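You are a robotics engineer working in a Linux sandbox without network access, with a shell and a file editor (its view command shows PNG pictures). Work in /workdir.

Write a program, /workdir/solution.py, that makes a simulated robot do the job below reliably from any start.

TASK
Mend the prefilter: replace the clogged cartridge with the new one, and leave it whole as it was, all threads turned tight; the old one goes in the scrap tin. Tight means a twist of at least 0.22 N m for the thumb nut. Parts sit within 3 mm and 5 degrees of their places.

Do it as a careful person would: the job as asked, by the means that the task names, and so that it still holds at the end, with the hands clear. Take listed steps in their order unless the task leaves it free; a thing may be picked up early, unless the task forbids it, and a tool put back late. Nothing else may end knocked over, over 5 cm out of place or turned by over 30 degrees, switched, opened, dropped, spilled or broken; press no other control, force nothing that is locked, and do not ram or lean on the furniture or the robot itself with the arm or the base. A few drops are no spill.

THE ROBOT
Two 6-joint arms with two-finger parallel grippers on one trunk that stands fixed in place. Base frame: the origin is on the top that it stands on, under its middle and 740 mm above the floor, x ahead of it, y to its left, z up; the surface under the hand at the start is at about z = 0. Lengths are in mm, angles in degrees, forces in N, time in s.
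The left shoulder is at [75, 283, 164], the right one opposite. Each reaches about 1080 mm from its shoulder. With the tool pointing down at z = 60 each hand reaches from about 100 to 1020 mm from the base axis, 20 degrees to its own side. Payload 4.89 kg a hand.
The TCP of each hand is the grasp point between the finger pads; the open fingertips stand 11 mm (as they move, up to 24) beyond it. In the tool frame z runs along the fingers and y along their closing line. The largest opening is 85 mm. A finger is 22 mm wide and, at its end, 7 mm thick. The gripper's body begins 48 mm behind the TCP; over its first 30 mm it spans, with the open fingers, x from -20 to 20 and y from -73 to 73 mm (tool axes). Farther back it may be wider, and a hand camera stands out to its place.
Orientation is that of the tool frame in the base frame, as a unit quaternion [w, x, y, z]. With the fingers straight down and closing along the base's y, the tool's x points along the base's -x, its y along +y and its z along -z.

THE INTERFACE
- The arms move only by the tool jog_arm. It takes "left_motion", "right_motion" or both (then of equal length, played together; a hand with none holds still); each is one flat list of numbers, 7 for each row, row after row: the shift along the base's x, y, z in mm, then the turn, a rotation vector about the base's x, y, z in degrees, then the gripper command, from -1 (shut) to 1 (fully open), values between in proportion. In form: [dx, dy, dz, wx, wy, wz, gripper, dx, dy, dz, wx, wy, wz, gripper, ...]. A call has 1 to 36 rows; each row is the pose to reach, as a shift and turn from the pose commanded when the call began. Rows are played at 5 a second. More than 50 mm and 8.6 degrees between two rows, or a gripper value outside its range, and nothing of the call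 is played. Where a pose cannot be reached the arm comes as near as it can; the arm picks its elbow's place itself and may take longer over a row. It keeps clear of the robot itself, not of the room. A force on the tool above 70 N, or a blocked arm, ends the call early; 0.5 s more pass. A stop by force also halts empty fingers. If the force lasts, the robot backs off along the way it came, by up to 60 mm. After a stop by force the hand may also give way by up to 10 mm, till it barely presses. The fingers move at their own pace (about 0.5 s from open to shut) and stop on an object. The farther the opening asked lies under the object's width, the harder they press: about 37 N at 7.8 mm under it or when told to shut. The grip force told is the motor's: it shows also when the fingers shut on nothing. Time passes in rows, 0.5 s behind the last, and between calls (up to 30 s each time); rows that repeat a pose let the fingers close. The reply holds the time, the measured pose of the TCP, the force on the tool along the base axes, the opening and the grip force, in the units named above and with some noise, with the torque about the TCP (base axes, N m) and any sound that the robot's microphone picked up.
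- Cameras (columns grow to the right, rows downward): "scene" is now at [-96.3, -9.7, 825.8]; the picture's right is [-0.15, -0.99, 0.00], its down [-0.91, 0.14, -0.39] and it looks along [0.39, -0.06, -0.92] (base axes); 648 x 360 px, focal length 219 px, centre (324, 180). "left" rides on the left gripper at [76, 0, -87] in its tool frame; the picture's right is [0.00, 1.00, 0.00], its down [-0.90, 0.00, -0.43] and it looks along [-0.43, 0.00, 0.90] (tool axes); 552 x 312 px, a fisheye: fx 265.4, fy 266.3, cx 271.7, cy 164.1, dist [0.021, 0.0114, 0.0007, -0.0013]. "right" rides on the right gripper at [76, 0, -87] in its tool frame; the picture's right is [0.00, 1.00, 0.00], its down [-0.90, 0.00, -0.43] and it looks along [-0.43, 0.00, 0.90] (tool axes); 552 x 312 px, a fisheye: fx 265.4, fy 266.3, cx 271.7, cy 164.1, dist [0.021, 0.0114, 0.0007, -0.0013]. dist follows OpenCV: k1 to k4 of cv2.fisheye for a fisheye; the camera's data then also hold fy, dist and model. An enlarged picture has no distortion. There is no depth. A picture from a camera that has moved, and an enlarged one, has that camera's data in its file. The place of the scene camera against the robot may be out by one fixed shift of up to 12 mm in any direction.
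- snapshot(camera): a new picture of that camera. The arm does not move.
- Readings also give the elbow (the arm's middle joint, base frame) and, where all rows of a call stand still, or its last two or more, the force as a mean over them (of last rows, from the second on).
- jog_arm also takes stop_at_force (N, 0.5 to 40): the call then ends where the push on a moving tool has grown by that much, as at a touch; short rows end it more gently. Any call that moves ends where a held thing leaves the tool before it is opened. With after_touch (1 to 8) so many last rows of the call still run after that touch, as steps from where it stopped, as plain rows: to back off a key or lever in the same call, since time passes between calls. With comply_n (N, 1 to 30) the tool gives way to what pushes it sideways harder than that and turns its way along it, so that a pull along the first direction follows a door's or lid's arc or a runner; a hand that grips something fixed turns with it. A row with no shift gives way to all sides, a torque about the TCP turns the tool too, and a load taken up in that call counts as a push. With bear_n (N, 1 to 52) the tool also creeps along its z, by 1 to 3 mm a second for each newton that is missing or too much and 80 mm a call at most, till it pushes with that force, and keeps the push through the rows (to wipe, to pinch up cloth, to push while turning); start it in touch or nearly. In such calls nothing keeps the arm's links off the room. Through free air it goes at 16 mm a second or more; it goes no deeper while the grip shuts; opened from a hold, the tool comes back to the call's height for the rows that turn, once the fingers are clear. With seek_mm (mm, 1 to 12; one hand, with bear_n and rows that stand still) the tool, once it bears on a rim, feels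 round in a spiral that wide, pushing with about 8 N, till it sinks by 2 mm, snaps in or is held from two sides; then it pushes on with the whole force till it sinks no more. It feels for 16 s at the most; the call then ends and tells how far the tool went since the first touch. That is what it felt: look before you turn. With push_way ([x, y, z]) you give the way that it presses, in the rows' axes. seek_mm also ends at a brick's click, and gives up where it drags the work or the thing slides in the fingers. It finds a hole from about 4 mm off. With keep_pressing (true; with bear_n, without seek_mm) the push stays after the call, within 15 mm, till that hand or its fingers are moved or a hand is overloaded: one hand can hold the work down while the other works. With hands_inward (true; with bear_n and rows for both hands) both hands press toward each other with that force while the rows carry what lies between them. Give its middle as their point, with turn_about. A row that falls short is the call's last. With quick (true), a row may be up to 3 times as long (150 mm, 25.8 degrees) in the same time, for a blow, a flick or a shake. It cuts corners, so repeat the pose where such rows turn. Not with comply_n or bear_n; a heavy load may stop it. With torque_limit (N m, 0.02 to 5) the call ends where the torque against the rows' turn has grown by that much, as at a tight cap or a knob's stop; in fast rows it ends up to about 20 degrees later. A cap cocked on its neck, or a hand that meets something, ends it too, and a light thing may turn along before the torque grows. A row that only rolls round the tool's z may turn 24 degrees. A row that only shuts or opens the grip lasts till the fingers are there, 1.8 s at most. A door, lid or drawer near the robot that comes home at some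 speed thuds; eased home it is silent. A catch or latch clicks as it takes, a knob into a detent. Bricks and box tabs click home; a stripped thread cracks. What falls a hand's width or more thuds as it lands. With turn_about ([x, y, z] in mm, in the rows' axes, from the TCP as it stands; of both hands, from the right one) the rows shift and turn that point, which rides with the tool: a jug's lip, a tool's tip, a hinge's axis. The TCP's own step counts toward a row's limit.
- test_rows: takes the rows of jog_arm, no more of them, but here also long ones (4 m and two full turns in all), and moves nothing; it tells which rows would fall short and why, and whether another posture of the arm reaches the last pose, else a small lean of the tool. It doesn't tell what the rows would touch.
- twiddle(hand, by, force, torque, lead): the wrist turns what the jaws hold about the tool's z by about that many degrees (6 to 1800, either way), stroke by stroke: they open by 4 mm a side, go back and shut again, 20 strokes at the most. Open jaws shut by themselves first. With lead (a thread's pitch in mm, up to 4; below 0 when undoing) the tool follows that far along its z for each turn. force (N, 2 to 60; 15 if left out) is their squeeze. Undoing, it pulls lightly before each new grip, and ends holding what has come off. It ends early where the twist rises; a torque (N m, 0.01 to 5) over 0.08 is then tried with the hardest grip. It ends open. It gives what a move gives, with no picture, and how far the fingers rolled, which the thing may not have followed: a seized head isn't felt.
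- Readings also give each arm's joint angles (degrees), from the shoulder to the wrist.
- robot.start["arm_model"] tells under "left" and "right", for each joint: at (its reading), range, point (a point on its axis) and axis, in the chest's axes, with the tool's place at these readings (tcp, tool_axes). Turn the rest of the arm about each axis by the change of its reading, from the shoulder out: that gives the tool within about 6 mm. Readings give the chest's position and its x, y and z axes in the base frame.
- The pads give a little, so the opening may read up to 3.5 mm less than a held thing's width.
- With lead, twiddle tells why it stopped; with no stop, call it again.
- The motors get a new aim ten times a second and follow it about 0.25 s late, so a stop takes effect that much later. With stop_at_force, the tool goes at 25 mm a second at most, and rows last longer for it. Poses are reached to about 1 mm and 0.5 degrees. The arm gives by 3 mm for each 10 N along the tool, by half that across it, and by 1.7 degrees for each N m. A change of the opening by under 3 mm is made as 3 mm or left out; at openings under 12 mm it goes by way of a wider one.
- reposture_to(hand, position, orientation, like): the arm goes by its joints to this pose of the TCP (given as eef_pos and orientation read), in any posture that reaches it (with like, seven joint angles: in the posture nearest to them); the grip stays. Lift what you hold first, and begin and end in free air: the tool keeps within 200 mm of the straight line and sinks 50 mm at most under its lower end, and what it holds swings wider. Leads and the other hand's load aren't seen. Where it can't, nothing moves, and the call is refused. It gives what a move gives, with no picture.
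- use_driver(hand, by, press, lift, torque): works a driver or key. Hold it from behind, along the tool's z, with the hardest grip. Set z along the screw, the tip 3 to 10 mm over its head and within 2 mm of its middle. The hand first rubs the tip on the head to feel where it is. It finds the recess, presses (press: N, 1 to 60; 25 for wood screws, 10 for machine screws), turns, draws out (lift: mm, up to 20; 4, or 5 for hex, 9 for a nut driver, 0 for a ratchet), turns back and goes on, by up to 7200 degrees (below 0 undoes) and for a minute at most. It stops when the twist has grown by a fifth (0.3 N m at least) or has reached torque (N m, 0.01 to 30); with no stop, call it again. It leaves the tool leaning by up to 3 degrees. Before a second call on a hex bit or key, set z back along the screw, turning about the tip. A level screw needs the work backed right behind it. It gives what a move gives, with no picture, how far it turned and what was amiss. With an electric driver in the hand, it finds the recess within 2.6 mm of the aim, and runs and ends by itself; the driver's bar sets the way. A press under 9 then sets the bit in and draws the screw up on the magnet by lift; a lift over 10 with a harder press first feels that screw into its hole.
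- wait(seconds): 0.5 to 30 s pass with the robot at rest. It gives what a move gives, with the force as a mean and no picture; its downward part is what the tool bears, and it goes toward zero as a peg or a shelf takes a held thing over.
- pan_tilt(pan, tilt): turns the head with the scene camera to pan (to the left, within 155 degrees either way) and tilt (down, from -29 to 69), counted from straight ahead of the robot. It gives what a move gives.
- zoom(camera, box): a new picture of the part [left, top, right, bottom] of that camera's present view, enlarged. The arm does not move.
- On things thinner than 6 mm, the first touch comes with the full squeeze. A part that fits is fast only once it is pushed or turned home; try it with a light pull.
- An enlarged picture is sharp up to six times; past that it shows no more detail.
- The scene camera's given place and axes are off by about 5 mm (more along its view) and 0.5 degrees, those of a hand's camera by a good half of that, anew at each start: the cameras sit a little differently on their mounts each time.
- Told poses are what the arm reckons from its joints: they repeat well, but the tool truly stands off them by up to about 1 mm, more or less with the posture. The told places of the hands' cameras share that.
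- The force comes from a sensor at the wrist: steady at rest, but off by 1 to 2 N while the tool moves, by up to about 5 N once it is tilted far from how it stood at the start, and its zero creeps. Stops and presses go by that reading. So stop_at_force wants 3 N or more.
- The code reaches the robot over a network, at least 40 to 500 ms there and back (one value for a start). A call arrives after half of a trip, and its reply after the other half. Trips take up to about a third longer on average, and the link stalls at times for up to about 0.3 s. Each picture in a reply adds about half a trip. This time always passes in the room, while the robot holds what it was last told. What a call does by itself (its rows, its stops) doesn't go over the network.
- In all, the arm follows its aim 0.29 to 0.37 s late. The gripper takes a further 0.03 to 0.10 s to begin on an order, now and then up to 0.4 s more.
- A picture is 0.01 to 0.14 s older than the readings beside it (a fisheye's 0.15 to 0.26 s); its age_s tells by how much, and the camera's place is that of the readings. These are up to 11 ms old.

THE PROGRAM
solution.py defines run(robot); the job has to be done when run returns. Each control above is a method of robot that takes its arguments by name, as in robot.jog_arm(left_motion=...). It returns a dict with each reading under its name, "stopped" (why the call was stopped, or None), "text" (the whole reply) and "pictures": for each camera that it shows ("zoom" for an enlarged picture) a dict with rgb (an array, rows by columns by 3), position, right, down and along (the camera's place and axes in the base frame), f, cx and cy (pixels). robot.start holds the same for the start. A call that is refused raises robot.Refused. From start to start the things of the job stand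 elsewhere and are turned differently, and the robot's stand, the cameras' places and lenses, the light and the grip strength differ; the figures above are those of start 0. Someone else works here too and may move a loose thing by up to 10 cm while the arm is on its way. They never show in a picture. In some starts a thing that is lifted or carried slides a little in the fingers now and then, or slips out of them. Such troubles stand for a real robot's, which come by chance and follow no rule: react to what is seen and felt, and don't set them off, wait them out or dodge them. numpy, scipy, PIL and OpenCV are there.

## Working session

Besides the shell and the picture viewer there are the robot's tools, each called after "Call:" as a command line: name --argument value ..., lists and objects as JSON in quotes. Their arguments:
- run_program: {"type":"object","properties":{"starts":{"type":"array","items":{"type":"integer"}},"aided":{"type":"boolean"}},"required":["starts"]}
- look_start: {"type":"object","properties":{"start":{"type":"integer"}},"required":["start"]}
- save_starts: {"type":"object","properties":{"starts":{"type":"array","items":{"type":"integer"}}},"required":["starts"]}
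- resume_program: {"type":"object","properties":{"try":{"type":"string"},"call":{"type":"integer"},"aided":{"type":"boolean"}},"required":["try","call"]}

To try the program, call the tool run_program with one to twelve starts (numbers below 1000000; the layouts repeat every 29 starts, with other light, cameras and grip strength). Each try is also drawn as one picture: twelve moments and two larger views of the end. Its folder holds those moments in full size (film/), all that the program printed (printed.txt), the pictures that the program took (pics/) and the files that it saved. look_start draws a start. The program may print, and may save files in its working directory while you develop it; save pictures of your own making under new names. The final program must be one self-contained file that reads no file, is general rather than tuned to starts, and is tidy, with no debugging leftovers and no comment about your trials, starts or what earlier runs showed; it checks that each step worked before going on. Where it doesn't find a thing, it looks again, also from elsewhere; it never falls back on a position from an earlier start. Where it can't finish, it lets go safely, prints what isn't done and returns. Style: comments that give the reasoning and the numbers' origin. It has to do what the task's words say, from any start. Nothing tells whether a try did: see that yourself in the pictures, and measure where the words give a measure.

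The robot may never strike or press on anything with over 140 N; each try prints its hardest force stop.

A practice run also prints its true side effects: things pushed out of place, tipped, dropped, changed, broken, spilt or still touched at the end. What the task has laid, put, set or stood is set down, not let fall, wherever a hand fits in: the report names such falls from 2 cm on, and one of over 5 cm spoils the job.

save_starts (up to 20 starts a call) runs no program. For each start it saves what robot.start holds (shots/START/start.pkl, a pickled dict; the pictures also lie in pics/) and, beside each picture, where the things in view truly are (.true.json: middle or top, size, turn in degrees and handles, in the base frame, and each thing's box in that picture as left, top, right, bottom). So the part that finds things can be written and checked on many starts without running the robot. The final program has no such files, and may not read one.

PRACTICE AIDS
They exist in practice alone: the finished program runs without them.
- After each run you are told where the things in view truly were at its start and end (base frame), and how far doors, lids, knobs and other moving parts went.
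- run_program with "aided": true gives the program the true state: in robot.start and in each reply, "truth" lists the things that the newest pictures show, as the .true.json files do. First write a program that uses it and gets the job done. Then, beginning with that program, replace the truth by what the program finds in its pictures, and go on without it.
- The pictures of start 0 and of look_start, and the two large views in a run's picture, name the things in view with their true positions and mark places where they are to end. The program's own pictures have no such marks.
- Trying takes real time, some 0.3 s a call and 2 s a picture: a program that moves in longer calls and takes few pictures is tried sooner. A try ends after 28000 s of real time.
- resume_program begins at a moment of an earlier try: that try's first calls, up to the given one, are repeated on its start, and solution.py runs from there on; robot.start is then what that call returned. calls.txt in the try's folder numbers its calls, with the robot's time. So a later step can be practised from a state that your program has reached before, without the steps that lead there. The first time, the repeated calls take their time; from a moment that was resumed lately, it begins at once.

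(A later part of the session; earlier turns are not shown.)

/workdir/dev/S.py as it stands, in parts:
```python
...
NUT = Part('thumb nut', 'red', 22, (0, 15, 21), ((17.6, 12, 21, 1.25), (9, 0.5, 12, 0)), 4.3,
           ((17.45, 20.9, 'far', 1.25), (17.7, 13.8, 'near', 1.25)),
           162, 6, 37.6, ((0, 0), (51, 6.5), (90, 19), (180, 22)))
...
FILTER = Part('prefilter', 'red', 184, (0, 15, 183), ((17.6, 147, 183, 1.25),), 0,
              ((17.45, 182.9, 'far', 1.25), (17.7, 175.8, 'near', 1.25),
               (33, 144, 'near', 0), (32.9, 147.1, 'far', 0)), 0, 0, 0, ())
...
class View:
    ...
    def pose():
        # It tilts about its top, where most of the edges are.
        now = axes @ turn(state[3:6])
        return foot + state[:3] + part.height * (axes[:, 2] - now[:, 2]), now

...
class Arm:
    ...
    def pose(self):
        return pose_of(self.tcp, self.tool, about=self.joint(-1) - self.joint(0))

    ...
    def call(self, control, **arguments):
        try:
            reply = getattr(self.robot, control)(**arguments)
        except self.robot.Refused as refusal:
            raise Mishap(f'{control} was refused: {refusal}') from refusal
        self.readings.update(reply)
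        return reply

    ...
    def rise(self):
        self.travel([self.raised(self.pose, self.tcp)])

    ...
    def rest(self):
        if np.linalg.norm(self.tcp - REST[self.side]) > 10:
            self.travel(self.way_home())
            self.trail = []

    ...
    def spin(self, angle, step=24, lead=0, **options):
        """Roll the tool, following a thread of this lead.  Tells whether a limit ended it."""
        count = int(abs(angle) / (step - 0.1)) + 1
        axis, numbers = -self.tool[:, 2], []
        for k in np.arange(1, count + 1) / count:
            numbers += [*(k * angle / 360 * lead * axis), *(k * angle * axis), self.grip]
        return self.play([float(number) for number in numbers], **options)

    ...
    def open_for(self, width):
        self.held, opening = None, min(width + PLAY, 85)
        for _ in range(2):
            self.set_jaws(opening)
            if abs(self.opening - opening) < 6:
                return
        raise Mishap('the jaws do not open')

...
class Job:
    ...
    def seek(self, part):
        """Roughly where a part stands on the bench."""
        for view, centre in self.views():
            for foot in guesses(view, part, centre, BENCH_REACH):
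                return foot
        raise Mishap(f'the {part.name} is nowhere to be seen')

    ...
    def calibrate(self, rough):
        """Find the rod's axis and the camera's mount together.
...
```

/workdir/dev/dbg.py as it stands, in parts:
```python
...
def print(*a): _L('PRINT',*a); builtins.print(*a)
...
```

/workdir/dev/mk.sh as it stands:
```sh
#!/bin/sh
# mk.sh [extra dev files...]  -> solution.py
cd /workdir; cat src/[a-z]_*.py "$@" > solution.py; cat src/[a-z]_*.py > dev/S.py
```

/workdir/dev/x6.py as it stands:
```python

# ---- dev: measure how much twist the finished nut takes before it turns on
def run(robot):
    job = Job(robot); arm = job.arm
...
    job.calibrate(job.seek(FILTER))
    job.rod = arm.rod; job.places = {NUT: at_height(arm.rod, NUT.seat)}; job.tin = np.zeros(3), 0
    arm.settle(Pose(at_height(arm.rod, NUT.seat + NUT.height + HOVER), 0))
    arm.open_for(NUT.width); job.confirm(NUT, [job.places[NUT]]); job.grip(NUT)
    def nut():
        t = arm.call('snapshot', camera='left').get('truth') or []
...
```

Call:
resume_program --try "042_start1010" --call 457 --aided true

```text
start 1010: the program ran to its end; ended at 1001 s after 228 calls; force stops 0; side effects: none; picture: runs/046_start1010/film.png
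truly, at the start (base frame, mm): new cartridge middle [259.0, -35.0, 48.0], turned -133.0 degrees; sealing disc middle [340.0, 70.0, 130.0], turned -90.0 degrees; filter housing middle [340.0, 70.0, 94.0], turned -90.0 degrees; thumb nut middle [340.0, 70.0, 173.0], turned -90.0 degrees; clogged cartridge middle [340.0, 70.0, 74.0], turned -90.0 degrees; scrap top [352.0, -173.0, 4.0], turned -91.0 degrees; leaflet middle [607.0, 84.0, 133.0], turned -104.0 degrees; scrap tin middle [352.0, -173.0, 18.0], turned -91.0 degrees
truly, at the end (base frame, mm): new cartridge middle [340.0, 71.0, 74.0], turned -133.0 degrees; sealing disc middle [340.0, 70.0, 130.0], turned -89.0 degrees; filter housing middle [340.0, 70.0, 94.0], turned -59.0 degrees; thumb nut middle [340.0, 70.0, 173.0], turned -34.0 degrees; clogged cartridge middle [351.0, -175.0, 52.0], turned -90.0 degrees; scrap top [352.0, -173.0, 4.0], turned -91.0 degrees; leaflet middle [607.0, 84.0, 133.0], turned -104.0 degrees; scrap tin middle [352.0, -173.0, 18.0], turned -91.0 degrees
hand 0: mean -0.04 +-0.04, nut -28.0
hand -1.3: mean 0.01 +-0.05, nut -29.0
hand -3.1: mean 0.21 +-0.05, nut -30.0
hand -5.2: mean 0.03 +-0.06, nut -31.0
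hand -7.1: mean 0.03 +-0.05, nut -32.0
hand -8.9: mean 0.11 +-0.07, nut -34.0
open: mean 0.02 +-0.00, nut -34.0
```

```bash
cd /workdir; python - <<'EOF'
s=open('dev/x6.py').read()
i=s.index("    def read():")
s=s[:i]+'''    def nut():
        t = arm.call('snapshot', camera='left').get('truth') or []
        return next((x['yaw'] for x in t if x['name'] == 'thumb nut'), None)
    y0 = arm.pose.yaw; before = nut(); back, on = [], []
    for _ in range(25):
        arm.spin(y0 + 6 - arm.pose.yaw, step=3.5); back.append(arm.readings['left_ft_torque'][2])
        arm.spin(y0 - arm.pose.yaw, step=3.5); on.append(arm.readings['left_ft_torque'][2])
    for name, z in (('loosening', back), ('tightening', on)):
        print(name, f'mean {np.mean(z):.2f} +-{np.std(z) / 5:.2f}, median {np.median(z):.2f}, range {min(z):.2f}..{max(z):.2f}')
    print('nut yaw', before, '->', nut())
    arm.open_for(NUT.width); arm.rise()
'''
s=s.replace("    job.calibrate(job.seek(FILTER))","    job.right.rest(); job.left.rest(); arm.call('pan_tilt', pan=-5, tilt=64)\n    job.calibrate(job.seek(FILTER))")
open('dev/x6.py','w').write(s)
EOF
dev/mk.sh dev/x6.py && python -c "import solution" && echo built
```

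```text
built
```

Call:
resume_program --try "042_start1002" --call 422 --aided true

```text
start 1002: the program ran to its end; ended at 908 s after 93 calls; force stops 0; side effects: none; picture: runs/047_start1002/film.png
truly, at the start (base frame, mm): new cartridge middle [123.0, 30.0, 48.0], turned -175.0 degrees; sealing disc middle [340.0, 120.0, 130.0], turned -90.0 degrees; filter housing middle [340.0, 120.0, 94.0], turned -90.0 degrees; thumb nut middle [340.0, 120.0, 173.0], turned -90.0 degrees; clogged cartridge middle [340.0, 120.0, 74.0], turned -90.0 degrees; scrap top [418.0, -70.0, 4.0], turned 7.0 degrees; scrap tin middle [418.0, -70.0, 18.0], turned 7.0 degrees; leaflet middle [656.0, 61.0, 133.0], turned -90.0 degrees
truly, at the end (base frame, mm): new cartridge middle [340.0, 120.0, 74.0], turned -171.0 degrees; sealing disc middle [340.0, 119.0, 130.0], turned -90.0 degrees; filter housing middle [339.0, 120.0, 94.0], turned -87.0 degrees; thumb nut middle [340.0, 120.0, 173.0], turned -24.0 degrees; clogged cartridge middle [412.0, -73.0, 52.0], turned -90.0 degrees; scrap top [418.0, -70.0, 4.0], turned 7.0 degrees; scrap tin middle [418.0, -70.0, 18.0], turned 7.0 degrees; leaflet middle [656.0, 61.0, 133.0], turned -90.0 degrees
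loosening mean -0.30 +-0.02, median -0.31, range -0.44..-0.13
tightening mean 0.38 +-0.03, median 0.39, range 0.09..0.59
nut yaw -29.0 -> -24.0
```

Call:
resume_program --try "042_start1002" --call 2 --aided true

```text
start 1002: the program ran to its end; ended at 133 s after 97 calls; force stops 0; side effects: none; picture: runs/048_start1002/film.png
truly, at the start (base frame, mm): new cartridge middle [123.0, 30.0, 48.0], turned -175.0 degrees; sealing disc middle [340.0, 120.0, 130.0], turned -90.0 degrees; filter housing middle [340.0, 120.0, 94.0], turned -90.0 degrees; thumb nut middle [340.0, 120.0, 173.0], turned -90.0 degrees; clogged cartridge middle [340.0, 120.0, 74.0], turned -90.0 degrees; scrap top [418.0, -70.0, 4.0], turned 7.0 degrees; scrap tin middle [418.0, -70.0, 18.0], turned 7.0 degrees; leaflet middle [656.0, 61.0, 133.0], turned -90.0 degrees
truly, at the end (base frame, mm): new cartridge middle [123.0, 30.0, 48.0], turned -175.0 degrees; sealing disc middle [340.0, 120.0, 130.0], turned -90.0 degrees; filter housing middle [340.0, 120.0, 94.0], turned -90.0 degrees; thumb nut middle [340.0, 120.0, 173.0], turned -87.0 degrees; clogged cartridge middle [340.0, 120.0, 74.0], turned -90.0 degrees; scrap top [418.0, -70.0, 4.0], turned 7.0 degrees; scrap tin middle [418.0, -70.0, 18.0], turned 7.0 degrees; leaflet middle [656.0, 61.0, 133.0], turned -90.0 degrees
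loosening mean 0.01 +-0.02, median 0.02, range -0.11..0.12
tightening mean 0.06 +-0.02, median 0.04, range -0.10..0.22
nut yaw -90.0 -> -87.0
```

```bash
cd /workdir && dev/mk.sh && cmp solution.py old/final_a.py && echo "solution.py = clean final"
```

```text
solution.py = clean final
```

Call:
run_program --starts '[1012,1013,1014,1015,1016,1017,1018,1019,1020,1021,1022,1023]'

```text
start 1012: the program ran to its end; ended at 767 s after 417 calls; force stops 0; side effects: none; picture: runs/049_start1012/film.png
truly, at the start (base frame, mm): new cartridge middle [394.0, -1.0, 48.0], turned 123.0 degrees; sealing disc middle [340.0, 120.0, 130.0], turned -90.0 degrees; filter housing middle [340.0, 120.0, 94.0], turned -90.0 degrees; thumb nut middle [340.0, 120.0, 173.0], turned -90.0 degrees; clogged cartridge middle [340.0, 120.0, 74.0], turned -90.0 degrees; scrap top [228.0, -118.0, 4.0], turned -77.0 degrees; leaflet middle [602.0, 244.0, 133.0], turned -89.0 degrees
truly, at the end (base frame, mm): new cartridge middle [340.0, 120.0, 74.0], turned 123.0 degrees; sealing disc middle [340.0, 119.0, 130.0], turned -89.0 degrees; filter housing middle [340.0, 120.0, 94.0], turned -91.0 degrees; thumb nut middle [340.0, 120.0, 173.0], turned -46.0 degrees; clogged cartridge middle [224.0, -118.0, 52.0], turned -89.0 degrees; scrap top [228.0, -118.0, 4.0], turned -77.0 degrees
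The prefilter is mended.

start 1013: the program ran to its end; ended at 741 s after 425 calls; force stops 0; side effects: none; picture: runs/049_start1013/film.png
truly, at the start (base frame, mm): new cartridge middle [260.0, -96.0, 48.0], turned -1.0 degrees; sealing disc middle [290.0, 20.0, 130.0], turned -90.0 degrees; filter housing middle [290.0, 20.0, 94.0], turned -90.0 degrees; thumb nut middle [290.0, 20.0, 173.0], turned -90.0 degrees; clogged cartridge middle [290.0, 20.0, 74.0], turned -90.0 degrees; scrap top [330.0, -240.0, 4.0], turned 169.0 degrees; leaflet middle [541.0, 163.0, 133.0], turned -74.0 degrees
truly, at the end (base frame, mm): new cartridge middle [290.0, 19.0, 74.0], turned -1.0 degrees; sealing disc middle [290.0, 19.0, 130.0], turned -109.0 degrees; filter housing middle [289.0, 20.0, 94.0], turned -90.0 degrees; thumb nut middle [290.0, 20.0, 173.0], turned -29.0 degrees; clogged cartridge middle [329.0, -239.0, 52.0], turned -90.0 degrees; scrap top [330.0, -240.0, 4.0], turned 169.0 degrees
Mishap: the sealing disc slipped out of the fingers.
The prefilter is mended.

start 1014: the program ran to its end; ended at 877 s after 484 calls; force stops 0; side effects: none; picture: runs/049_start1014/film.png
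truly, at the start (base frame, mm): new cartridge middle [244.0, -18.0, 48.0], turned 43.0 degrees; sealing disc middle [290.0, 120.0, 130.0], turned -90.0 degrees; filter housing middle [290.0, 120.0, 94.0], turned -90.0 degrees; thumb nut middle [290.0, 120.0, 173.0], turned -90.0 degrees; clogged cartridge middle [290.0, 120.0, 74.0], turned -90.0 degrees; scrap top [158.0, -191.0, 4.0], turned -108.0 degrees; leaflet middle [498.0, 235.0, 133.0], turned -72.0 degrees
truly, at the end (base frame, mm): new cartridge middle [290.0, 120.0, 74.0], turned -89.0 degrees; sealing disc middle [289.0, 120.0, 130.0], turned -90.0 degrees; filter housing middle [290.0, 120.0, 94.0], turned -90.0 degrees; thumb nut middle [290.0, 120.0, 173.0], turned -26.0 degrees; clogged cartridge middle [158.0, -186.0, 52.0], turned 122.0 degrees; scrap top [158.0, -191.0, 4.0], turned -108.0 degrees
Mishap: the new cartridge slipped out of the fingers.
The prefilter is mended.

start 1015: the program ran to its end; ended at 711 s after 416 calls; force stops 0; side effects: none; picture: runs/049_start1015/film.png
truly, at the start (base frame, mm): new cartridge middle [171.0, 98.0, 48.0], turned 122.0 degrees; sealing disc middle [340.0, 120.0, 130.0], turned -90.0 degrees; filter housing middle [340.0, 120.0, 94.0], turned -90.0 degrees; thumb nut middle [340.0, 120.0, 173.0], turned -90.0 degrees; clogged cartridge middle [340.0, 120.0, 74.0], turned -90.0 degrees; scrap top [317.0, -116.0, 4.0], turned 4.0 degrees; leaflet middle [555.0, 251.0, 133.0], turned -98.0 degrees; scrap tin middle [317.0, -116.0, 18.0], turned 4.0 degrees
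truly, at the end (base frame, mm): new cartridge middle [340.0, 120.0, 74.0], turned 122.0 degrees; sealing disc middle [340.0, 120.0, 130.0], turned -90.0 degrees; filter housing middle [339.0, 120.0, 94.0], turned -90.0 degrees; thumb nut middle [340.0, 120.0, 173.0], turned -49.0 degrees; clogged cartridge middle [316.0, -118.0, 52.0], turned -91.0 degrees; scrap top [317.0, -116.0, 4.0], turned 4.0 degrees; leaflet middle [555.0, 251.0, 133.0], turned -98.0 degrees
The prefilter is mended.

start 1016: the program ran to its end; ended at 826 s after 411 calls; force stops 0; side effects: none; picture: runs/049_start1016/film.png
truly, at the start (base frame, mm): new cartridge middle [359.0, 13.0, 48.0], turned 123.0 degrees; sealing disc middle [290.0, 120.0, 130.0], turned -90.0 degrees; filter housing middle [290.0, 120.0, 94.0], turned -90.0 degrees; thumb nut middle [290.0, 120.0, 173.0], turned -90.0 degrees; clogged cartridge middle [290.0, 120.0, 74.0], turned -90.0 degrees; scrap top [415.0, -146.0, 4.0], turned -60.0 degrees; leaflet middle [551.0, 280.0, 133.0], turned -97.0 degrees; scrap tin middle [415.0, -146.0, 18.0], turned -60.0 degrees
truly, at the end (base frame, mm): new cartridge middle [290.0, 120.0, 74.0], turned 123.0 degrees; sealing disc middle [290.0, 120.0, 130.0], turned -89.0 degrees; filter housing middle [289.0, 120.0, 94.0], turned -90.0 degrees; thumb nut middle [290.0, 120.0, 173.0], turned -30.0 degrees; clogged cartridge middle [411.0, -144.0, 52.0], turned -90.0 degrees; scrap top [415.0, -146.0, 4.0], turned -60.0 degrees; leaflet middle [551.0, 280.0, 133.0], turned -97.0 degrees
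The prefilter is mended.

start 1017: the program ran to its end; ended at 748 s after 415 calls; force stops 0; side effects: none; picture: runs/049_start1017/film.png
truly, at the start (base frame, mm): new cartridge middle [196.0, -38.0, 48.0], turned 65.0 degrees; sealing disc middle [340.0, 70.0, 130.0], turned -90.0 degrees; filter housing middle [340.0, 70.0, 94.0], turned -90.0 degrees; thumb nut middle [340.0, 70.0, 173.0], turned -90.0 degrees; clogged cartridge middle [340.0, 70.0, 74.0], turned -90.0 degrees; scrap top [255.0, -231.0, 4.0], turned -119.0 degrees; leaflet middle [647.0, 119.0, 133.0], turned -101.0 degrees
truly, at the end (base frame, mm): new cartridge middle [340.0, 71.0, 74.0], turned 64.0 degrees; sealing disc middle [340.0, 69.0, 130.0], turned -90.0 degrees; filter housing middle [340.0, 70.0, 94.0], turned -90.0 degrees; thumb nut middle [340.0, 70.0, 173.0], turned -31.0 degrees; clogged cartridge middle [254.0, -231.0, 52.0], turned -90.0 degrees; scrap top [255.0, -231.0, 4.0], turned -119.0 degrees
The prefilter is mended.

start 1018: the program ran to its end; ended at 856 s after 453 calls; force stops 0; side effects: none; picture: runs/049_start1018/film.png
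truly, at the start (base frame, mm): new cartridge middle [428.0, 30.0, 48.0], turned 137.0 degrees; sealing disc middle [340.0, 120.0, 130.0], turned -90.0 degrees; filter housing middle [340.0, 120.0, 94.0], turned -90.0 degrees; thumb nut middle [340.0, 120.0, 173.0], turned -90.0 degrees; clogged cartridge middle [340.0, 120.0, 74.0], turned -90.0 degrees; scrap top [395.0, -123.0, 4.0], turned -146.0 degrees; leaflet middle [656.0, 159.0, 133.0], turned -96.0 degrees; scrap tin middle [395.0, -123.0, 18.0], turned -146.0 degrees
truly, at the end (base frame, mm): new cartridge middle [340.0, 119.0, 74.0], turned 136.0 degrees; sealing disc middle [340.0, 119.0, 130.0], turned -22.0 degrees; filter housing middle [339.0, 120.0, 94.0], turned -91.0 degrees; thumb nut middle [340.0, 120.0, 173.0], turned -23.0 degrees; clogged cartridge middle [390.0, -128.0, 52.0], turned -95.0 degrees; scrap top [395.0, -123.0, 4.0], turned -146.0 degrees
Mishap: the sealing disc slipped out of the fingers.
The prefilter is mended.

start 1019: the program ran to its end; ended at 823 s after 452 calls; force stops 0; side effects: none; picture: runs/049_start1019/film.png
truly, at the start (base frame, mm): new cartridge middle [220.0, 86.0, 48.0], turned 36.0 degrees; sealing disc middle [340.0, 70.0, 130.0], turned -90.0 degrees; filter housing middle [340.0, 70.0, 94.0], turned -90.0 degrees; thumb nut middle [340.0, 70.0, 173.0], turned -90.0 degrees; clogged cartridge middle [340.0, 70.0, 74.0], turned -90.0 degrees; scrap top [394.0, -173.0, 4.0], turned -154.0 degrees; leaflet middle [633.0, 110.0, 133.0], turned -95.0 degrees; scrap tin middle [394.0, -173.0, 18.0], turned -154.0 degrees
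truly, at the end (base frame, mm): new cartridge middle [340.0, 69.0, 74.0], turned 36.0 degrees; sealing disc middle [340.0, 69.0, 130.0], turned -105.0 degrees; filter housing middle [340.0, 70.0, 94.0], turned -90.0 degrees; thumb nut middle [340.0, 70.0, 173.0], turned -31.0 degrees; clogged cartridge middle [390.0, -175.0, 52.0], turned -90.0 degrees; scrap top [394.0, -173.0, 4.0], turned -154.0 degrees
Mishap: the sealing disc slipped out of the fingers.
The prefilter is mended.

start 1020: the program ran to its end; ended at 864 s after 414 calls; force stops 0; side effects: none; picture: runs/049_start1020/film.png
truly, at the start (base frame, mm): new cartridge middle [239.0, 55.0, 48.0], turned -1.0 degrees; sealing disc middle [340.0, 120.0, 130.0], turned -90.0 degrees; filter housing middle [340.0, 120.0, 94.0], turned -90.0 degrees; thumb nut middle [340.0, 120.0, 173.0], turned -90.0 degrees; clogged cartridge middle [340.0, 120.0, 74.0], turned -90.0 degrees; scrap top [365.0, -161.0, 4.0], turned -124.0 degrees; leaflet middle [528.0, 264.0, 133.0], turned -89.0 degrees
truly, at the end (base frame, mm): new cartridge middle [340.0, 120.0, 74.0], turned -1.0 degrees; sealing disc middle [340.0, 120.0, 130.0], turned -89.0 degrees; filter housing middle [340.0, 120.0, 94.0], turned -89.0 degrees; thumb nut middle [340.0, 120.0, 173.0], turned -45.0 degrees; clogged cartridge middle [361.0, -159.0, 52.0], turned -90.0 degrees; scrap top [365.0, -161.0, 4.0], turned -124.0 degrees; leaflet middle [528.0, 264.0, 133.0], turned -89.0 degrees
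The prefilter is mended.

start 1021: the program ran to its end; ended at 747 s after 424 calls; force stops 0; side effects: none; picture: runs/049_start1021/film.png
truly, at the start (base frame, mm): new cartridge middle [411.0, -17.0, 48.0], turned 58.0 degrees; sealing disc middle [290.0, 70.0, 130.0], turned -90.0 degrees; filter housing middle [290.0, 70.0, 94.0], turned -90.0 degrees; thumb nut middle [290.0, 70.0, 173.0], turned -90.0 degrees; clogged cartridge middle [290.0, 70.0, 74.0], turned -90.0 degrees; scrap top [185.0, -200.0, 4.0], turned -122.0 degrees; leaflet middle [607.0, 55.0, 133.0], turned -83.0 degrees
truly, at the end (base frame, mm): new cartridge middle [290.0, 69.0, 74.0], turned 58.0 degrees; sealing disc middle [290.0, 70.0, 130.0], turned -89.0 degrees; filter housing middle [289.0, 70.0, 94.0], turned -90.0 degrees; thumb nut middle [290.0, 70.0, 173.0], turned -28.0 degrees; clogged cartridge middle [181.0, -201.0, 52.0], turned -160.0 degrees; scrap top [185.0, -200.0, 4.0], turned -122.0 degrees
The prefilter is mended.

start 1022: the program ran to its end; ended at 714 s after 418 calls; force stops 0; side effects: none; picture: runs/049_start1022/film.png
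truly, at the start (base frame, mm): new cartridge middle [300.0, -15.0, 48.0], turned -84.0 degrees; sealing disc middle [290.0, 120.0, 130.0], turned -90.0 degrees; filter housing middle [290.0, 120.0, 94.0], turned -90.0 degrees; thumb nut middle [290.0, 120.0, 173.0], turned -90.0 degrees; clogged cartridge middle [290.0, 120.0, 74.0], turned -90.0 degrees; scrap top [280.0, -237.0, 4.0], turned -63.0 degrees; leaflet middle [562.0, 257.0, 133.0], turned -85.0 degrees
truly, at the end (base frame, mm): new cartridge middle [291.0, 120.0, 74.0], turned -84.0 degrees; sealing disc middle [290.0, 120.0, 130.0], turned -90.0 degrees; filter housing middle [290.0, 120.0, 94.0], turned -90.0 degrees; thumb nut middle [290.0, 120.0, 173.0], turned -30.0 degrees; clogged cartridge middle [278.0, -236.0, 52.0], turned -90.0 degrees; scrap top [280.0, -237.0, 4.0], turned -63.0 degrees; leaflet middle [562.0, 257.0, 133.0], turned -85.0 degrees
The prefilter is mended.

start 1023: the program ran to its end; ended at 832 s after 433 calls; force stops 0; side effects: none; picture: runs/049_start1023/film.png
truly, at the start (base frame, mm): new cartridge middle [232.0, -83.0, 48.0], turned -145.0 degrees; filter housing middle [290.0, 70.0, 94.0], turned -90.0 degrees; thumb nut middle [290.0, 70.0, 173.0], turned -90.0 degrees; clogged cartridge middle [290.0, 70.0, 74.0], turned -90.0 degrees; scrap top [306.0, -255.0, 4.0], turned -95.0 degrees; leaflet middle [574.0, 171.0, 133.0], turned -84.0 degrees
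truly, at the end (base frame, mm): new cartridge middle [289.0, 70.0, 74.0], turned -145.0 degrees; sealing disc middle [290.0, 70.0, 130.0], turned -90.0 degrees; filter housing middle [289.0, 70.0, 94.0], turned -90.0 degrees; thumb nut middle [290.0, 70.0, 173.0], turned -29.0 degrees; clogged cartridge middle [306.0, -254.0, 52.0], turned -90.0 degrees; scrap top [306.0, -255.0, 4.0], turned -95.0 degrees
The prefilter is mended.
```

```bash
cd /workdir && dev/mk.sh dev/x6.py && for r in 1018 1014; do tail -n1 runs/049_start$r/calls.txt; done
```

```text
453 855.5 s jog_arm
484 876.5 s jog_arm
```

Call:
resume_program --try "049_start1018" --call 453 --aided true

```text
start 1018: the program ran to its end; ended at 985 s after 93 calls; force stops 0; side effects: none; picture: runs/050_start1018/film.png
truly, at the start (base frame, mm): new cartridge middle [428.0, 30.0, 48.0], turned 137.0 degrees; sealing disc middle [340.0, 120.0, 130.0], turned -90.0 degrees; filter housing middle [340.0, 120.0, 94.0], turned -90.0 degrees; thumb nut middle [340.0, 120.0, 173.0], turned -90.0 degrees; clogged cartridge middle [340.0, 120.0, 74.0], turned -90.0 degrees; scrap top [395.0, -123.0, 4.0], turned -146.0 degrees; leaflet middle [656.0, 159.0, 133.0], turned -96.0 degrees; scrap tin middle [395.0, -123.0, 18.0], turned -146.0 degrees
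truly, at the end (base frame, mm): new cartridge middle [340.0, 119.0, 74.0], turned 136.0 degrees; sealing disc middle [340.0, 119.0, 130.0], turned -22.0 degrees; filter housing middle [339.0, 120.0, 94.0], turned -91.0 degrees; thumb nut middle [340.0, 120.0, 173.0], turned -25.0 degrees; clogged cartridge middle [390.0, -128.0, 52.0], turned -95.0 degrees; scrap top [395.0, -123.0, 4.0], turned -146.0 degrees; leaflet middle [656.0, 159.0, 133.0], turned -96.0 degrees; scrap tin middle [395.0, -123.0, 18.0], turned -146.0 degrees
loosening mean -0.31 +-0.02, median -0.29, range -0.55..-0.14
tightening mean 0.32 +-0.03, median 0.29, range 0.14..0.70
nut yaw -23.0 -> -25.0
```

Call:
resume_program --try "049_start1014" --call 484 --aided true

```text
start 1014: the program ran to its end; ended at 1001 s after 94 calls; force stops 0; side effects: none; picture: runs/051_start1014/film.png
truly, at the start (base frame, mm): new cartridge middle [244.0, -18.0, 48.0], turned 43.0 degrees; sealing disc middle [290.0, 120.0, 130.0], turned -90.0 degrees; filter housing middle [290.0, 120.0, 94.0], turned -90.0 degrees; thumb nut middle [290.0, 120.0, 173.0], turned -90.0 degrees; clogged cartridge middle [290.0, 120.0, 74.0], turned -90.0 degrees; scrap top [158.0, -191.0, 4.0], turned -108.0 degrees; leaflet middle [498.0, 235.0, 133.0], turned -72.0 degrees
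truly, at the end (base frame, mm): new cartridge middle [290.0, 120.0, 74.0], turned -89.0 degrees; sealing disc middle [289.0, 120.0, 130.0], turned -90.0 degrees; filter housing middle [290.0, 120.0, 94.0], turned -90.0 degrees; thumb nut middle [290.0, 120.0, 173.0], turned -25.0 degrees; clogged cartridge middle [158.0, -186.0, 52.0], turned 122.0 degrees; scrap top [158.0, -191.0, 4.0], turned -108.0 degrees; leaflet middle [498.0, 235.0, 133.0], turned -72.0 degrees
loosening mean -0.34 +-0.02, median -0.33, range -0.47..-0.18
tightening mean 0.45 +-0.02, median 0.43, range 0.29..0.59
nut yaw -26.0 -> -24.0
```

```bash
cd /workdir && dev/mk.sh && cmp solution.py old/final_a.py && echo "solution.py = clean final"
```

```text
solution.py = clean final
```

```bash
cd /workdir && cmp solution.py old/final_a.py && echo "solution.py = clean final"; ls runs | tail -3
```

```text
solution.py = clean final
049_start1023
050_start1018
051_start1014
```

Call:
run_program --starts '[1024,1025,1026,1027,1028]'

```text
start 1024: the program ran to its end; ended at 2062 s after 1265 calls; force stops 0; side effects: rf housing on the floor; picture: runs/052_start1024/film.png
truly, at the start (base frame, mm): new cartridge middle [168.0, -100.0, 48.0], turned 63.0 degrees; sealing disc middle [340.0, 20.0, 130.0], turned -90.0 degrees; filter housing middle [340.0, 20.0, 94.0], turned -90.0 degrees; thumb nut middle [340.0, 20.0, 173.0], turned -90.0 degrees; clogged cartridge middle [340.0, 20.0, 74.0], turned -90.0 degrees; scrap top [330.0, -291.0, 4.0], turned -115.0 degrees; leaflet middle [595.0, -87.0, 133.0], turned -104.0 degrees
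truly, at the end (base frame, mm): new cartridge middle [341.0, 20.0, 74.0], turned 88.0 degrees; sealing disc middle [340.0, 20.0, 130.0], turned -52.0 degrees; thumb nut middle [389.0, 187.0, 11.0], turned -111.0 degrees; clogged cartridge middle [326.0, -292.0, 52.0], turned -90.0 degrees; scrap top [330.0, -291.0, 4.0], turned -115.0 degrees
Mishap: the sealing disc slipped out of the fingers.
Mishap: the housing slipped out of the fingers.
Mishap: the housing is nowhere to be seen.
Mishap: the housing is nowhere to be seen.
Mishap: the housing is out of reach.
Mishap: the housing is nowhere to be seen.
Mishap: the housing is out of reach.
Mishap: the housing is nowhere to be seen.
Mishap: the left arm fell short of [ 12. -46. 310.].
Not done: fit the housing; screw the thumb nut tight; leave the clogged cartridge in the scrap tin.

start 1025: the program ran to its end; ended at 752 s after 411 calls; force stops 0; side effects: none; picture: runs/052_start1025/film.png
truly, at the start (base frame, mm): new cartridge middle [146.0, 19.0, 48.0], turned 20.0 degrees; sealing disc middle [340.0, 120.0, 130.0], turned -90.0 degrees; filter housing middle [340.0, 120.0, 94.0], turned -90.0 degrees; thumb nut middle [340.0, 120.0, 173.0], turned -90.0 degrees; clogged cartridge middle [340.0, 120.0, 74.0], turned -90.0 degrees; scrap top [307.0, -213.0, 4.0], turned -112.0 degrees; leaflet middle [544.0, 21.0, 133.0], turned -96.0 degrees; scrap tin middle [307.0, -213.0, 18.0], turned -112.0 degrees
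truly, at the end (base frame, mm): new cartridge middle [340.0, 120.0, 74.0], turned 20.0 degrees; sealing disc middle [340.0, 119.0, 130.0], turned -90.0 degrees; filter housing middle [339.0, 120.0, 94.0], turned -91.0 degrees; thumb nut middle [340.0, 120.0, 173.0], turned -38.0 degrees; clogged cartridge middle [305.0, -210.0, 52.0], turned -90.0 degrees; scrap top [307.0, -213.0, 4.0], turned -112.0 degrees
The prefilter is mended.

start 1026: the program ran to its end; ended at 796 s after 443 calls; force stops 0; side effects: none; picture: runs/052_start1026/film.png
truly, at the start (base frame, mm): new cartridge middle [174.0, -99.0, 48.0], turned 50.0 degrees; sealing disc middle [240.0, 70.0, 130.0], turned -90.0 degrees; filter housing middle [240.0, 70.0, 94.0], turned -90.0 degrees; thumb nut middle [240.0, 70.0, 173.0], turned -90.0 degrees; clogged cartridge middle [240.0, 70.0, 74.0], turned -90.0 degrees; scrap top [298.0, -221.0, 4.0], turned -88.0 degrees; leaflet middle [533.0, 148.0, 133.0], turned -89.0 degrees; scrap tin middle [298.0, -221.0, 18.0], turned -88.0 degrees
truly, at the end (base frame, mm): new cartridge middle [240.0, 70.0, 74.0], turned 50.0 degrees; sealing disc middle [240.0, 70.0, 130.0], turned -90.0 degrees; filter housing middle [240.0, 69.0, 94.0], turned -90.0 degrees; thumb nut middle [240.0, 70.0, 173.0], turned 59.0 degrees; clogged cartridge middle [300.0, -223.0, 52.0], turned -90.0 degrees; scrap top [298.0, -221.0, 4.0], turned -88.0 degrees
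The prefilter is mended.

start 1027: the program ran to its end; ended at 830 s after 469 calls; force stops 0; side effects: none; picture: runs/052_start1027/film.png
truly, at the start (base frame, mm): new cartridge middle [369.0, -86.0, 48.0], turned 123.0 degrees; sealing disc middle [340.0, 20.0, 130.0], turned -90.0 degrees; filter housing middle [340.0, 20.0, 94.0], turned -90.0 degrees; thumb nut middle [340.0, 20.0, 173.0], turned -90.0 degrees; clogged cartridge middle [340.0, 20.0, 74.0], turned -90.0 degrees; scrap top [201.0, -130.0, 4.0], turned 50.0 degrees; leaflet middle [567.0, 77.0, 133.0], turned -78.0 degrees
truly, at the end (base frame, mm): new cartridge middle [340.0, 20.0, 74.0], turned 123.0 degrees; sealing disc middle [340.0, 20.0, 130.0], turned -92.0 degrees; filter housing middle [339.0, 20.0, 94.0], turned -90.0 degrees; thumb nut middle [340.0, 20.0, 173.0], turned -6.0 degrees; clogged cartridge middle [199.0, -130.0, 52.0], turned -89.0 degrees; scrap top [201.0, -130.0, 4.0], turned 50.0 degrees
The prefilter is mended.

start 1028: the program ran to its end; ended at 725 s after 432 calls; force stops 0; side effects: none; picture: runs/052_start1028/film.png
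truly, at the start (base frame, mm): new cartridge middle [221.0, -22.0, 48.0], turned -177.0 degrees; sealing disc middle [340.0, 120.0, 130.0], turned -90.0 degrees; filter housing middle [340.0, 120.0, 94.0], turned -90.0 degrees; thumb nut middle [340.0, 120.0, 173.0], turned -90.0 degrees; clogged cartridge middle [340.0, 120.0, 74.0], turned -90.0 degrees; scrap top [355.0, -175.0, 4.0], turned -99.0 degrees; leaflet middle [578.0, 245.0, 133.0], turned -105.0 degrees; scrap tin middle [355.0, -175.0, 18.0], turned -99.0 degrees
truly, at the end (base frame, mm): new cartridge middle [340.0, 119.0, 74.0], turned -172.0 degrees; sealing disc middle [340.0, 120.0, 130.0], turned -67.0 degrees; filter housing middle [340.0, 120.0, 94.0], turned -80.0 degrees; thumb nut middle [340.0, 120.0, 173.0], turned -21.0 degrees; clogged cartridge middle [352.0, -175.0, 52.0], turned -90.0 degrees; scrap top [355.0, -175.0, 4.0], turned -99.0 degrees
Mishap: the sealing disc slipped out of the fingers.
The prefilter is mended.
```

View /workdir/runs/052_start1024/film.png

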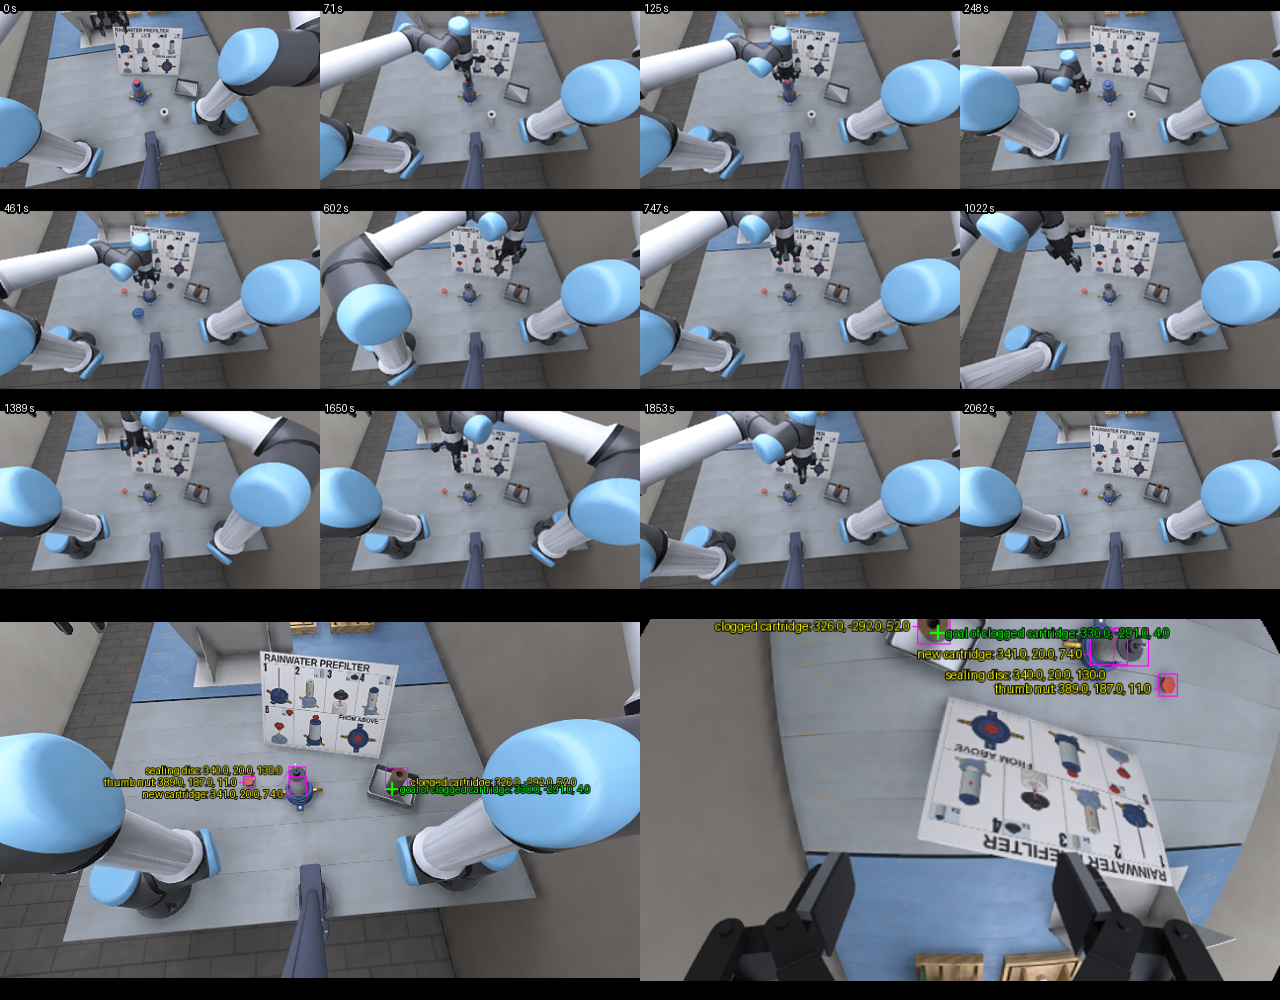

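```bash
cd /workdir; cmp solution.py old/final_a.py && echo clean; grep -nE "pan_tilt|snapshot" runs/052_start1024/calls.txt | awk '{print $1,$2}' | cut -d: -f2 | tr '\n' ';' | cut -c1-900; echo; ls runs/052_start1024/pics | grep scene.png | tr '\n' ' '; for r in 049_start1019 049_start1020 049_start1021 049_start1022 049_start1023 052_start1025 052_start1026 052_start1027 052_start1028; do echo $r $(tail -n1 runs/$r/calls.txt); done
```

```text
clean
1 0.1;2 0.4;7 6.8;8 7.0;12 10.9;38 48.3;57 76.8;59 77.4;61 78.0;63 80.0;147 237.7;172 281.3;217 350.0;228 373.0;245 401.5;257 423.9;281 466.7;309 513.5;326 539.9;360 612.4;375 649.8;406 721.4;423 760.8;457 823.6;499 907.3;520 956.4;547 1022.6;564 1059.4;598 1124.7;640 1212.0;667 1272.5;694 1334.5;828 1403.5;862 1473.7;883 1520.2;904 1571.1;927 1618.1;1128 1760.0;1162 1833.9;1183 1882.9;1204 1935.7;1221 1973.3;

000_scene.png 009_scene.png 069_scene.png 071_scene.png 073_scene.png 075_scene.png 1193_scene.png 266_scene.png 371_scene.png 509_scene.png 655_scene.png 889_scene.png 049_start1019 452 822.4 s jog_arm
049_start1020 414 863.4 s jog_arm
049_start1021 424 746.5 s jog_arm
049_start1022 418 714.3 s jog_arm
049_start1023 433 831.7 s jog_arm
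052_start1025 411 752.1 s jog_arm
052_start1026 443 795.5 s jog_arm
052_start1027 469 830.4 s jog_arm
052_start1028 432 725.4 s jog_arm
```

```bash
cd /workdir && sed -n '316,328p' runs/052_start1024/calls.txt | tr '\n' ';'; python -c "
import cv2,numpy as np
a=[cv2.imread(f'runs/052_start1024/pics/{n}_scene.png') for n in (266,371)]
cv2.imwrite('/tmp/a.png',np.hstack(a))"; dev/mk.sh dev/x6.py
```

```text
316 524.4 s jog_arm;317 525.6 s jog_arm;318 526.8 s jog_arm;319 528.0 s jog_arm;320 530.5 s jog_arm;321 533.2 s jog_arm;322 535.0 s jog_arm;323 536.2 s jog_arm;324 536.3 s test_rows;325 539.7 s jog_arm;326 539.9 s snapshot;327 540.2 s zoom;328 553.5 s test_rows;
```

View /tmp/a.png

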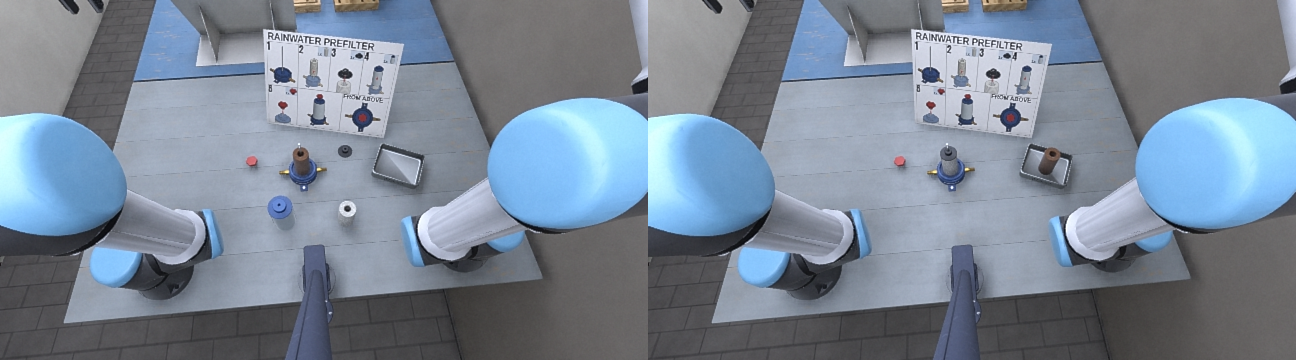

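Call:
resume_program --try "052_start1027" --call 469 --aided true

```text
start 1027: the program ran to its end; ended at 945 s after 93 calls; force stops 0; side effects: none; picture: runs/053_start1027/film.png
truly, at the start (base frame, mm): new cartridge middle [369.0, -86.0, 48.0], turned 123.0 degrees; sealing disc middle [340.0, 20.0, 130.0], turned -90.0 degrees; filter housing middle [340.0, 20.0, 94.0], turned -90.0 degrees; thumb nut middle [340.0, 20.0, 173.0], turned -90.0 degrees; clogged cartridge middle [340.0, 20.0, 74.0], turned -90.0 degrees; scrap top [201.0, -130.0, 4.0], turned 50.0 degrees; leaflet middle [567.0, 77.0, 133.0], turned -78.0 degrees
truly, at the end (base frame, mm): new cartridge middle [340.0, 20.0, 74.0], turned 123.0 degrees; sealing disc middle [340.0, 20.0, 130.0], turned -92.0 degrees; filter housing middle [339.0, 20.0, 94.0], turned -90.0 degrees; thumb nut middle [340.0, 20.0, 173.0], turned -6.0 degrees; clogged cartridge middle [199.0, -130.0, 52.0], turned -89.0 degrees; scrap top [201.0, -130.0, 4.0], turned 50.0 degrees; leaflet middle [567.0, 77.0, 133.0], turned -78.0 degrees; scrap tin middle [201.0, -130.0, 18.0], turned 50.0 degrees
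loosening mean -0.38 +-0.02, median -0.39, range -0.48..-0.21
tightening mean 0.47 +-0.02, median 0.49, range 0.27..0.61
nut yaw -6.0 -> -6.0
```

Call:
resume_program --try "052_start1026" --call 443 --aided true

```text
start 1026: the program ran to its end; ended at 910 s after 89 calls; force stops 0; side effects: none; picture: runs/054_start1026/film.png
truly, at the start (base frame, mm): new cartridge middle [174.0, -99.0, 48.0], turned 50.0 degrees; sealing disc middle [240.0, 70.0, 130.0], turned -90.0 degrees; filter housing middle [240.0, 70.0, 94.0], turned -90.0 degrees; thumb nut middle [240.0, 70.0, 173.0], turned -90.0 degrees; clogged cartridge middle [240.0, 70.0, 74.0], turned -90.0 degrees; scrap top [298.0, -221.0, 4.0], turned -88.0 degrees; leaflet middle [533.0, 148.0, 133.0], turned -89.0 degrees; scrap tin middle [298.0, -221.0, 18.0], turned -88.0 degrees
truly, at the end (base frame, mm): new cartridge middle [240.0, 70.0, 74.0], turned 50.0 degrees; sealing disc middle [240.0, 70.0, 130.0], turned -90.0 degrees; filter housing middle [240.0, 69.0, 94.0], turned -90.0 degrees; thumb nut middle [240.0, 70.0, 173.0], turned 65.0 degrees; clogged cartridge middle [300.0, -223.0, 52.0], turned -90.0 degrees; scrap top [298.0, -221.0, 4.0], turned -88.0 degrees; leaflet middle [533.0, 148.0, 133.0], turned -89.0 degrees; scrap tin middle [298.0, -221.0, 18.0], turned -88.0 degrees
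loosening mean -0.34 +-0.02, median -0.36, range -0.46..-0.17
tightening mean 0.40 +-0.02, median 0.41, range 0.15..0.60
nut yaw 59.0 -> 65.0
```

Call:
resume_program --try "052_start1028" --call 432 --aided true

```text
start 1028: the program ran to its end; ended at 839 s after 95 calls; force stops 0; side effects: none; picture: runs/055_start1028/film.png
truly, at the start (base frame, mm): new cartridge middle [221.0, -22.0, 48.0], turned -177.0 degrees; sealing disc middle [340.0, 120.0, 130.0], turned -90.0 degrees; filter housing middle [340.0, 120.0, 94.0], turned -90.0 degrees; thumb nut middle [340.0, 120.0, 173.0], turned -90.0 degrees; clogged cartridge middle [340.0, 120.0, 74.0], turned -90.0 degrees; scrap top [355.0, -175.0, 4.0], turned -99.0 degrees; leaflet middle [578.0, 245.0, 133.0], turned -105.0 degrees; scrap tin middle [355.0, -175.0, 18.0], turned -99.0 degrees
truly, at the end (base frame, mm): new cartridge middle [340.0, 119.0, 74.0], turned -172.0 degrees; sealing disc middle [340.0, 120.0, 130.0], turned -67.0 degrees; filter housing middle [340.0, 120.0, 94.0], turned -80.0 degrees; thumb nut middle [340.0, 120.0, 173.0], turned -24.0 degrees; clogged cartridge middle [352.0, -175.0, 52.0], turned -90.0 degrees; scrap top [355.0, -175.0, 4.0], turned -99.0 degrees; leaflet middle [578.0, 245.0, 133.0], turned -105.0 degrees; scrap tin middle [355.0, -175.0, 18.0], turned -99.0 degrees
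loosening mean -0.39 +-0.02, median -0.41, range -0.52..-0.19
tightening mean 0.45 +-0.03, median 0.48, range 0.01..0.63
nut yaw -21.0 -> -24.0
```

Call:
resume_program --try "052_start1025" --call 411 --aided true

```text
start 1025: the program ran to its end; ended at 869 s after 87 calls; force stops 0; side effects: none; picture: runs/056_start1025/film.png
truly, at the start (base frame, mm): new cartridge middle [146.0, 19.0, 48.0], turned 20.0 degrees; sealing disc middle [340.0, 120.0, 130.0], turned -90.0 degrees; filter housing middle [340.0, 120.0, 94.0], turned -90.0 degrees; thumb nut middle [340.0, 120.0, 173.0], turned -90.0 degrees; clogged cartridge middle [340.0, 120.0, 74.0], turned -90.0 degrees; scrap top [307.0, -213.0, 4.0], turned -112.0 degrees; leaflet middle [544.0, 21.0, 133.0], turned -96.0 degrees; scrap tin middle [307.0, -213.0, 18.0], turned -112.0 degrees
truly, at the end (base frame, mm): new cartridge middle [340.0, 120.0, 74.0], turned 20.0 degrees; sealing disc middle [340.0, 119.0, 130.0], turned -90.0 degrees; filter housing middle [339.0, 120.0, 94.0], turned -91.0 degrees; thumb nut middle [340.0, 120.0, 173.0], turned -36.0 degrees; clogged cartridge middle [305.0, -210.0, 52.0], turned -90.0 degrees; scrap top [307.0, -213.0, 4.0], turned -112.0 degrees; leaflet middle [544.0, 21.0, 133.0], turned -96.0 degrees; scrap tin middle [307.0, -213.0, 18.0], turned -112.0 degrees
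loosening mean -0.45 +-0.04, median -0.51, range -0.69..-0.05
tightening mean 0.60 +-0.03, median 0.62, range 0.32..0.83
nut yaw -38.0 -> -36.0
```

Call:
resume_program --try "049_start1023" --call 433 --aided true

```text
start 1023: the program ran to its end; ended at 960 s after 91 calls; force stops 0; side effects: none; picture: runs/057_start1023/film.png
truly, at the start (base frame, mm): new cartridge middle [232.0, -83.0, 48.0], turned -145.0 degrees; filter housing middle [290.0, 70.0, 94.0], turned -90.0 degrees; thumb nut middle [290.0, 70.0, 173.0], turned -90.0 degrees; clogged cartridge middle [290.0, 70.0, 74.0], turned -90.0 degrees; scrap top [306.0, -255.0, 4.0], turned -95.0 degrees; leaflet middle [574.0, 171.0, 133.0], turned -84.0 degrees
truly, at the end (base frame, mm): new cartridge middle [289.0, 70.0, 74.0], turned -145.0 degrees; sealing disc middle [290.0, 70.0, 130.0], turned -90.0 degrees; filter housing middle [289.0, 70.0, 94.0], turned -90.0 degrees; thumb nut middle [290.0, 70.0, 173.0], turned -25.0 degrees; clogged cartridge middle [306.0, -254.0, 52.0], turned -90.0 degrees; scrap top [306.0, -255.0, 4.0], turned -95.0 degrees; leaflet middle [574.0, 171.0, 133.0], turned -84.0 degrees; scrap tin middle [306.0, -255.0, 18.0], turned -95.0 degrees
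loosening mean -0.32 +-0.01, median -0.30, range -0.48..-0.21
tightening mean 0.44 +-0.01, median 0.43, range 0.30..0.58
nut yaw -29.0 -> -24.0
```

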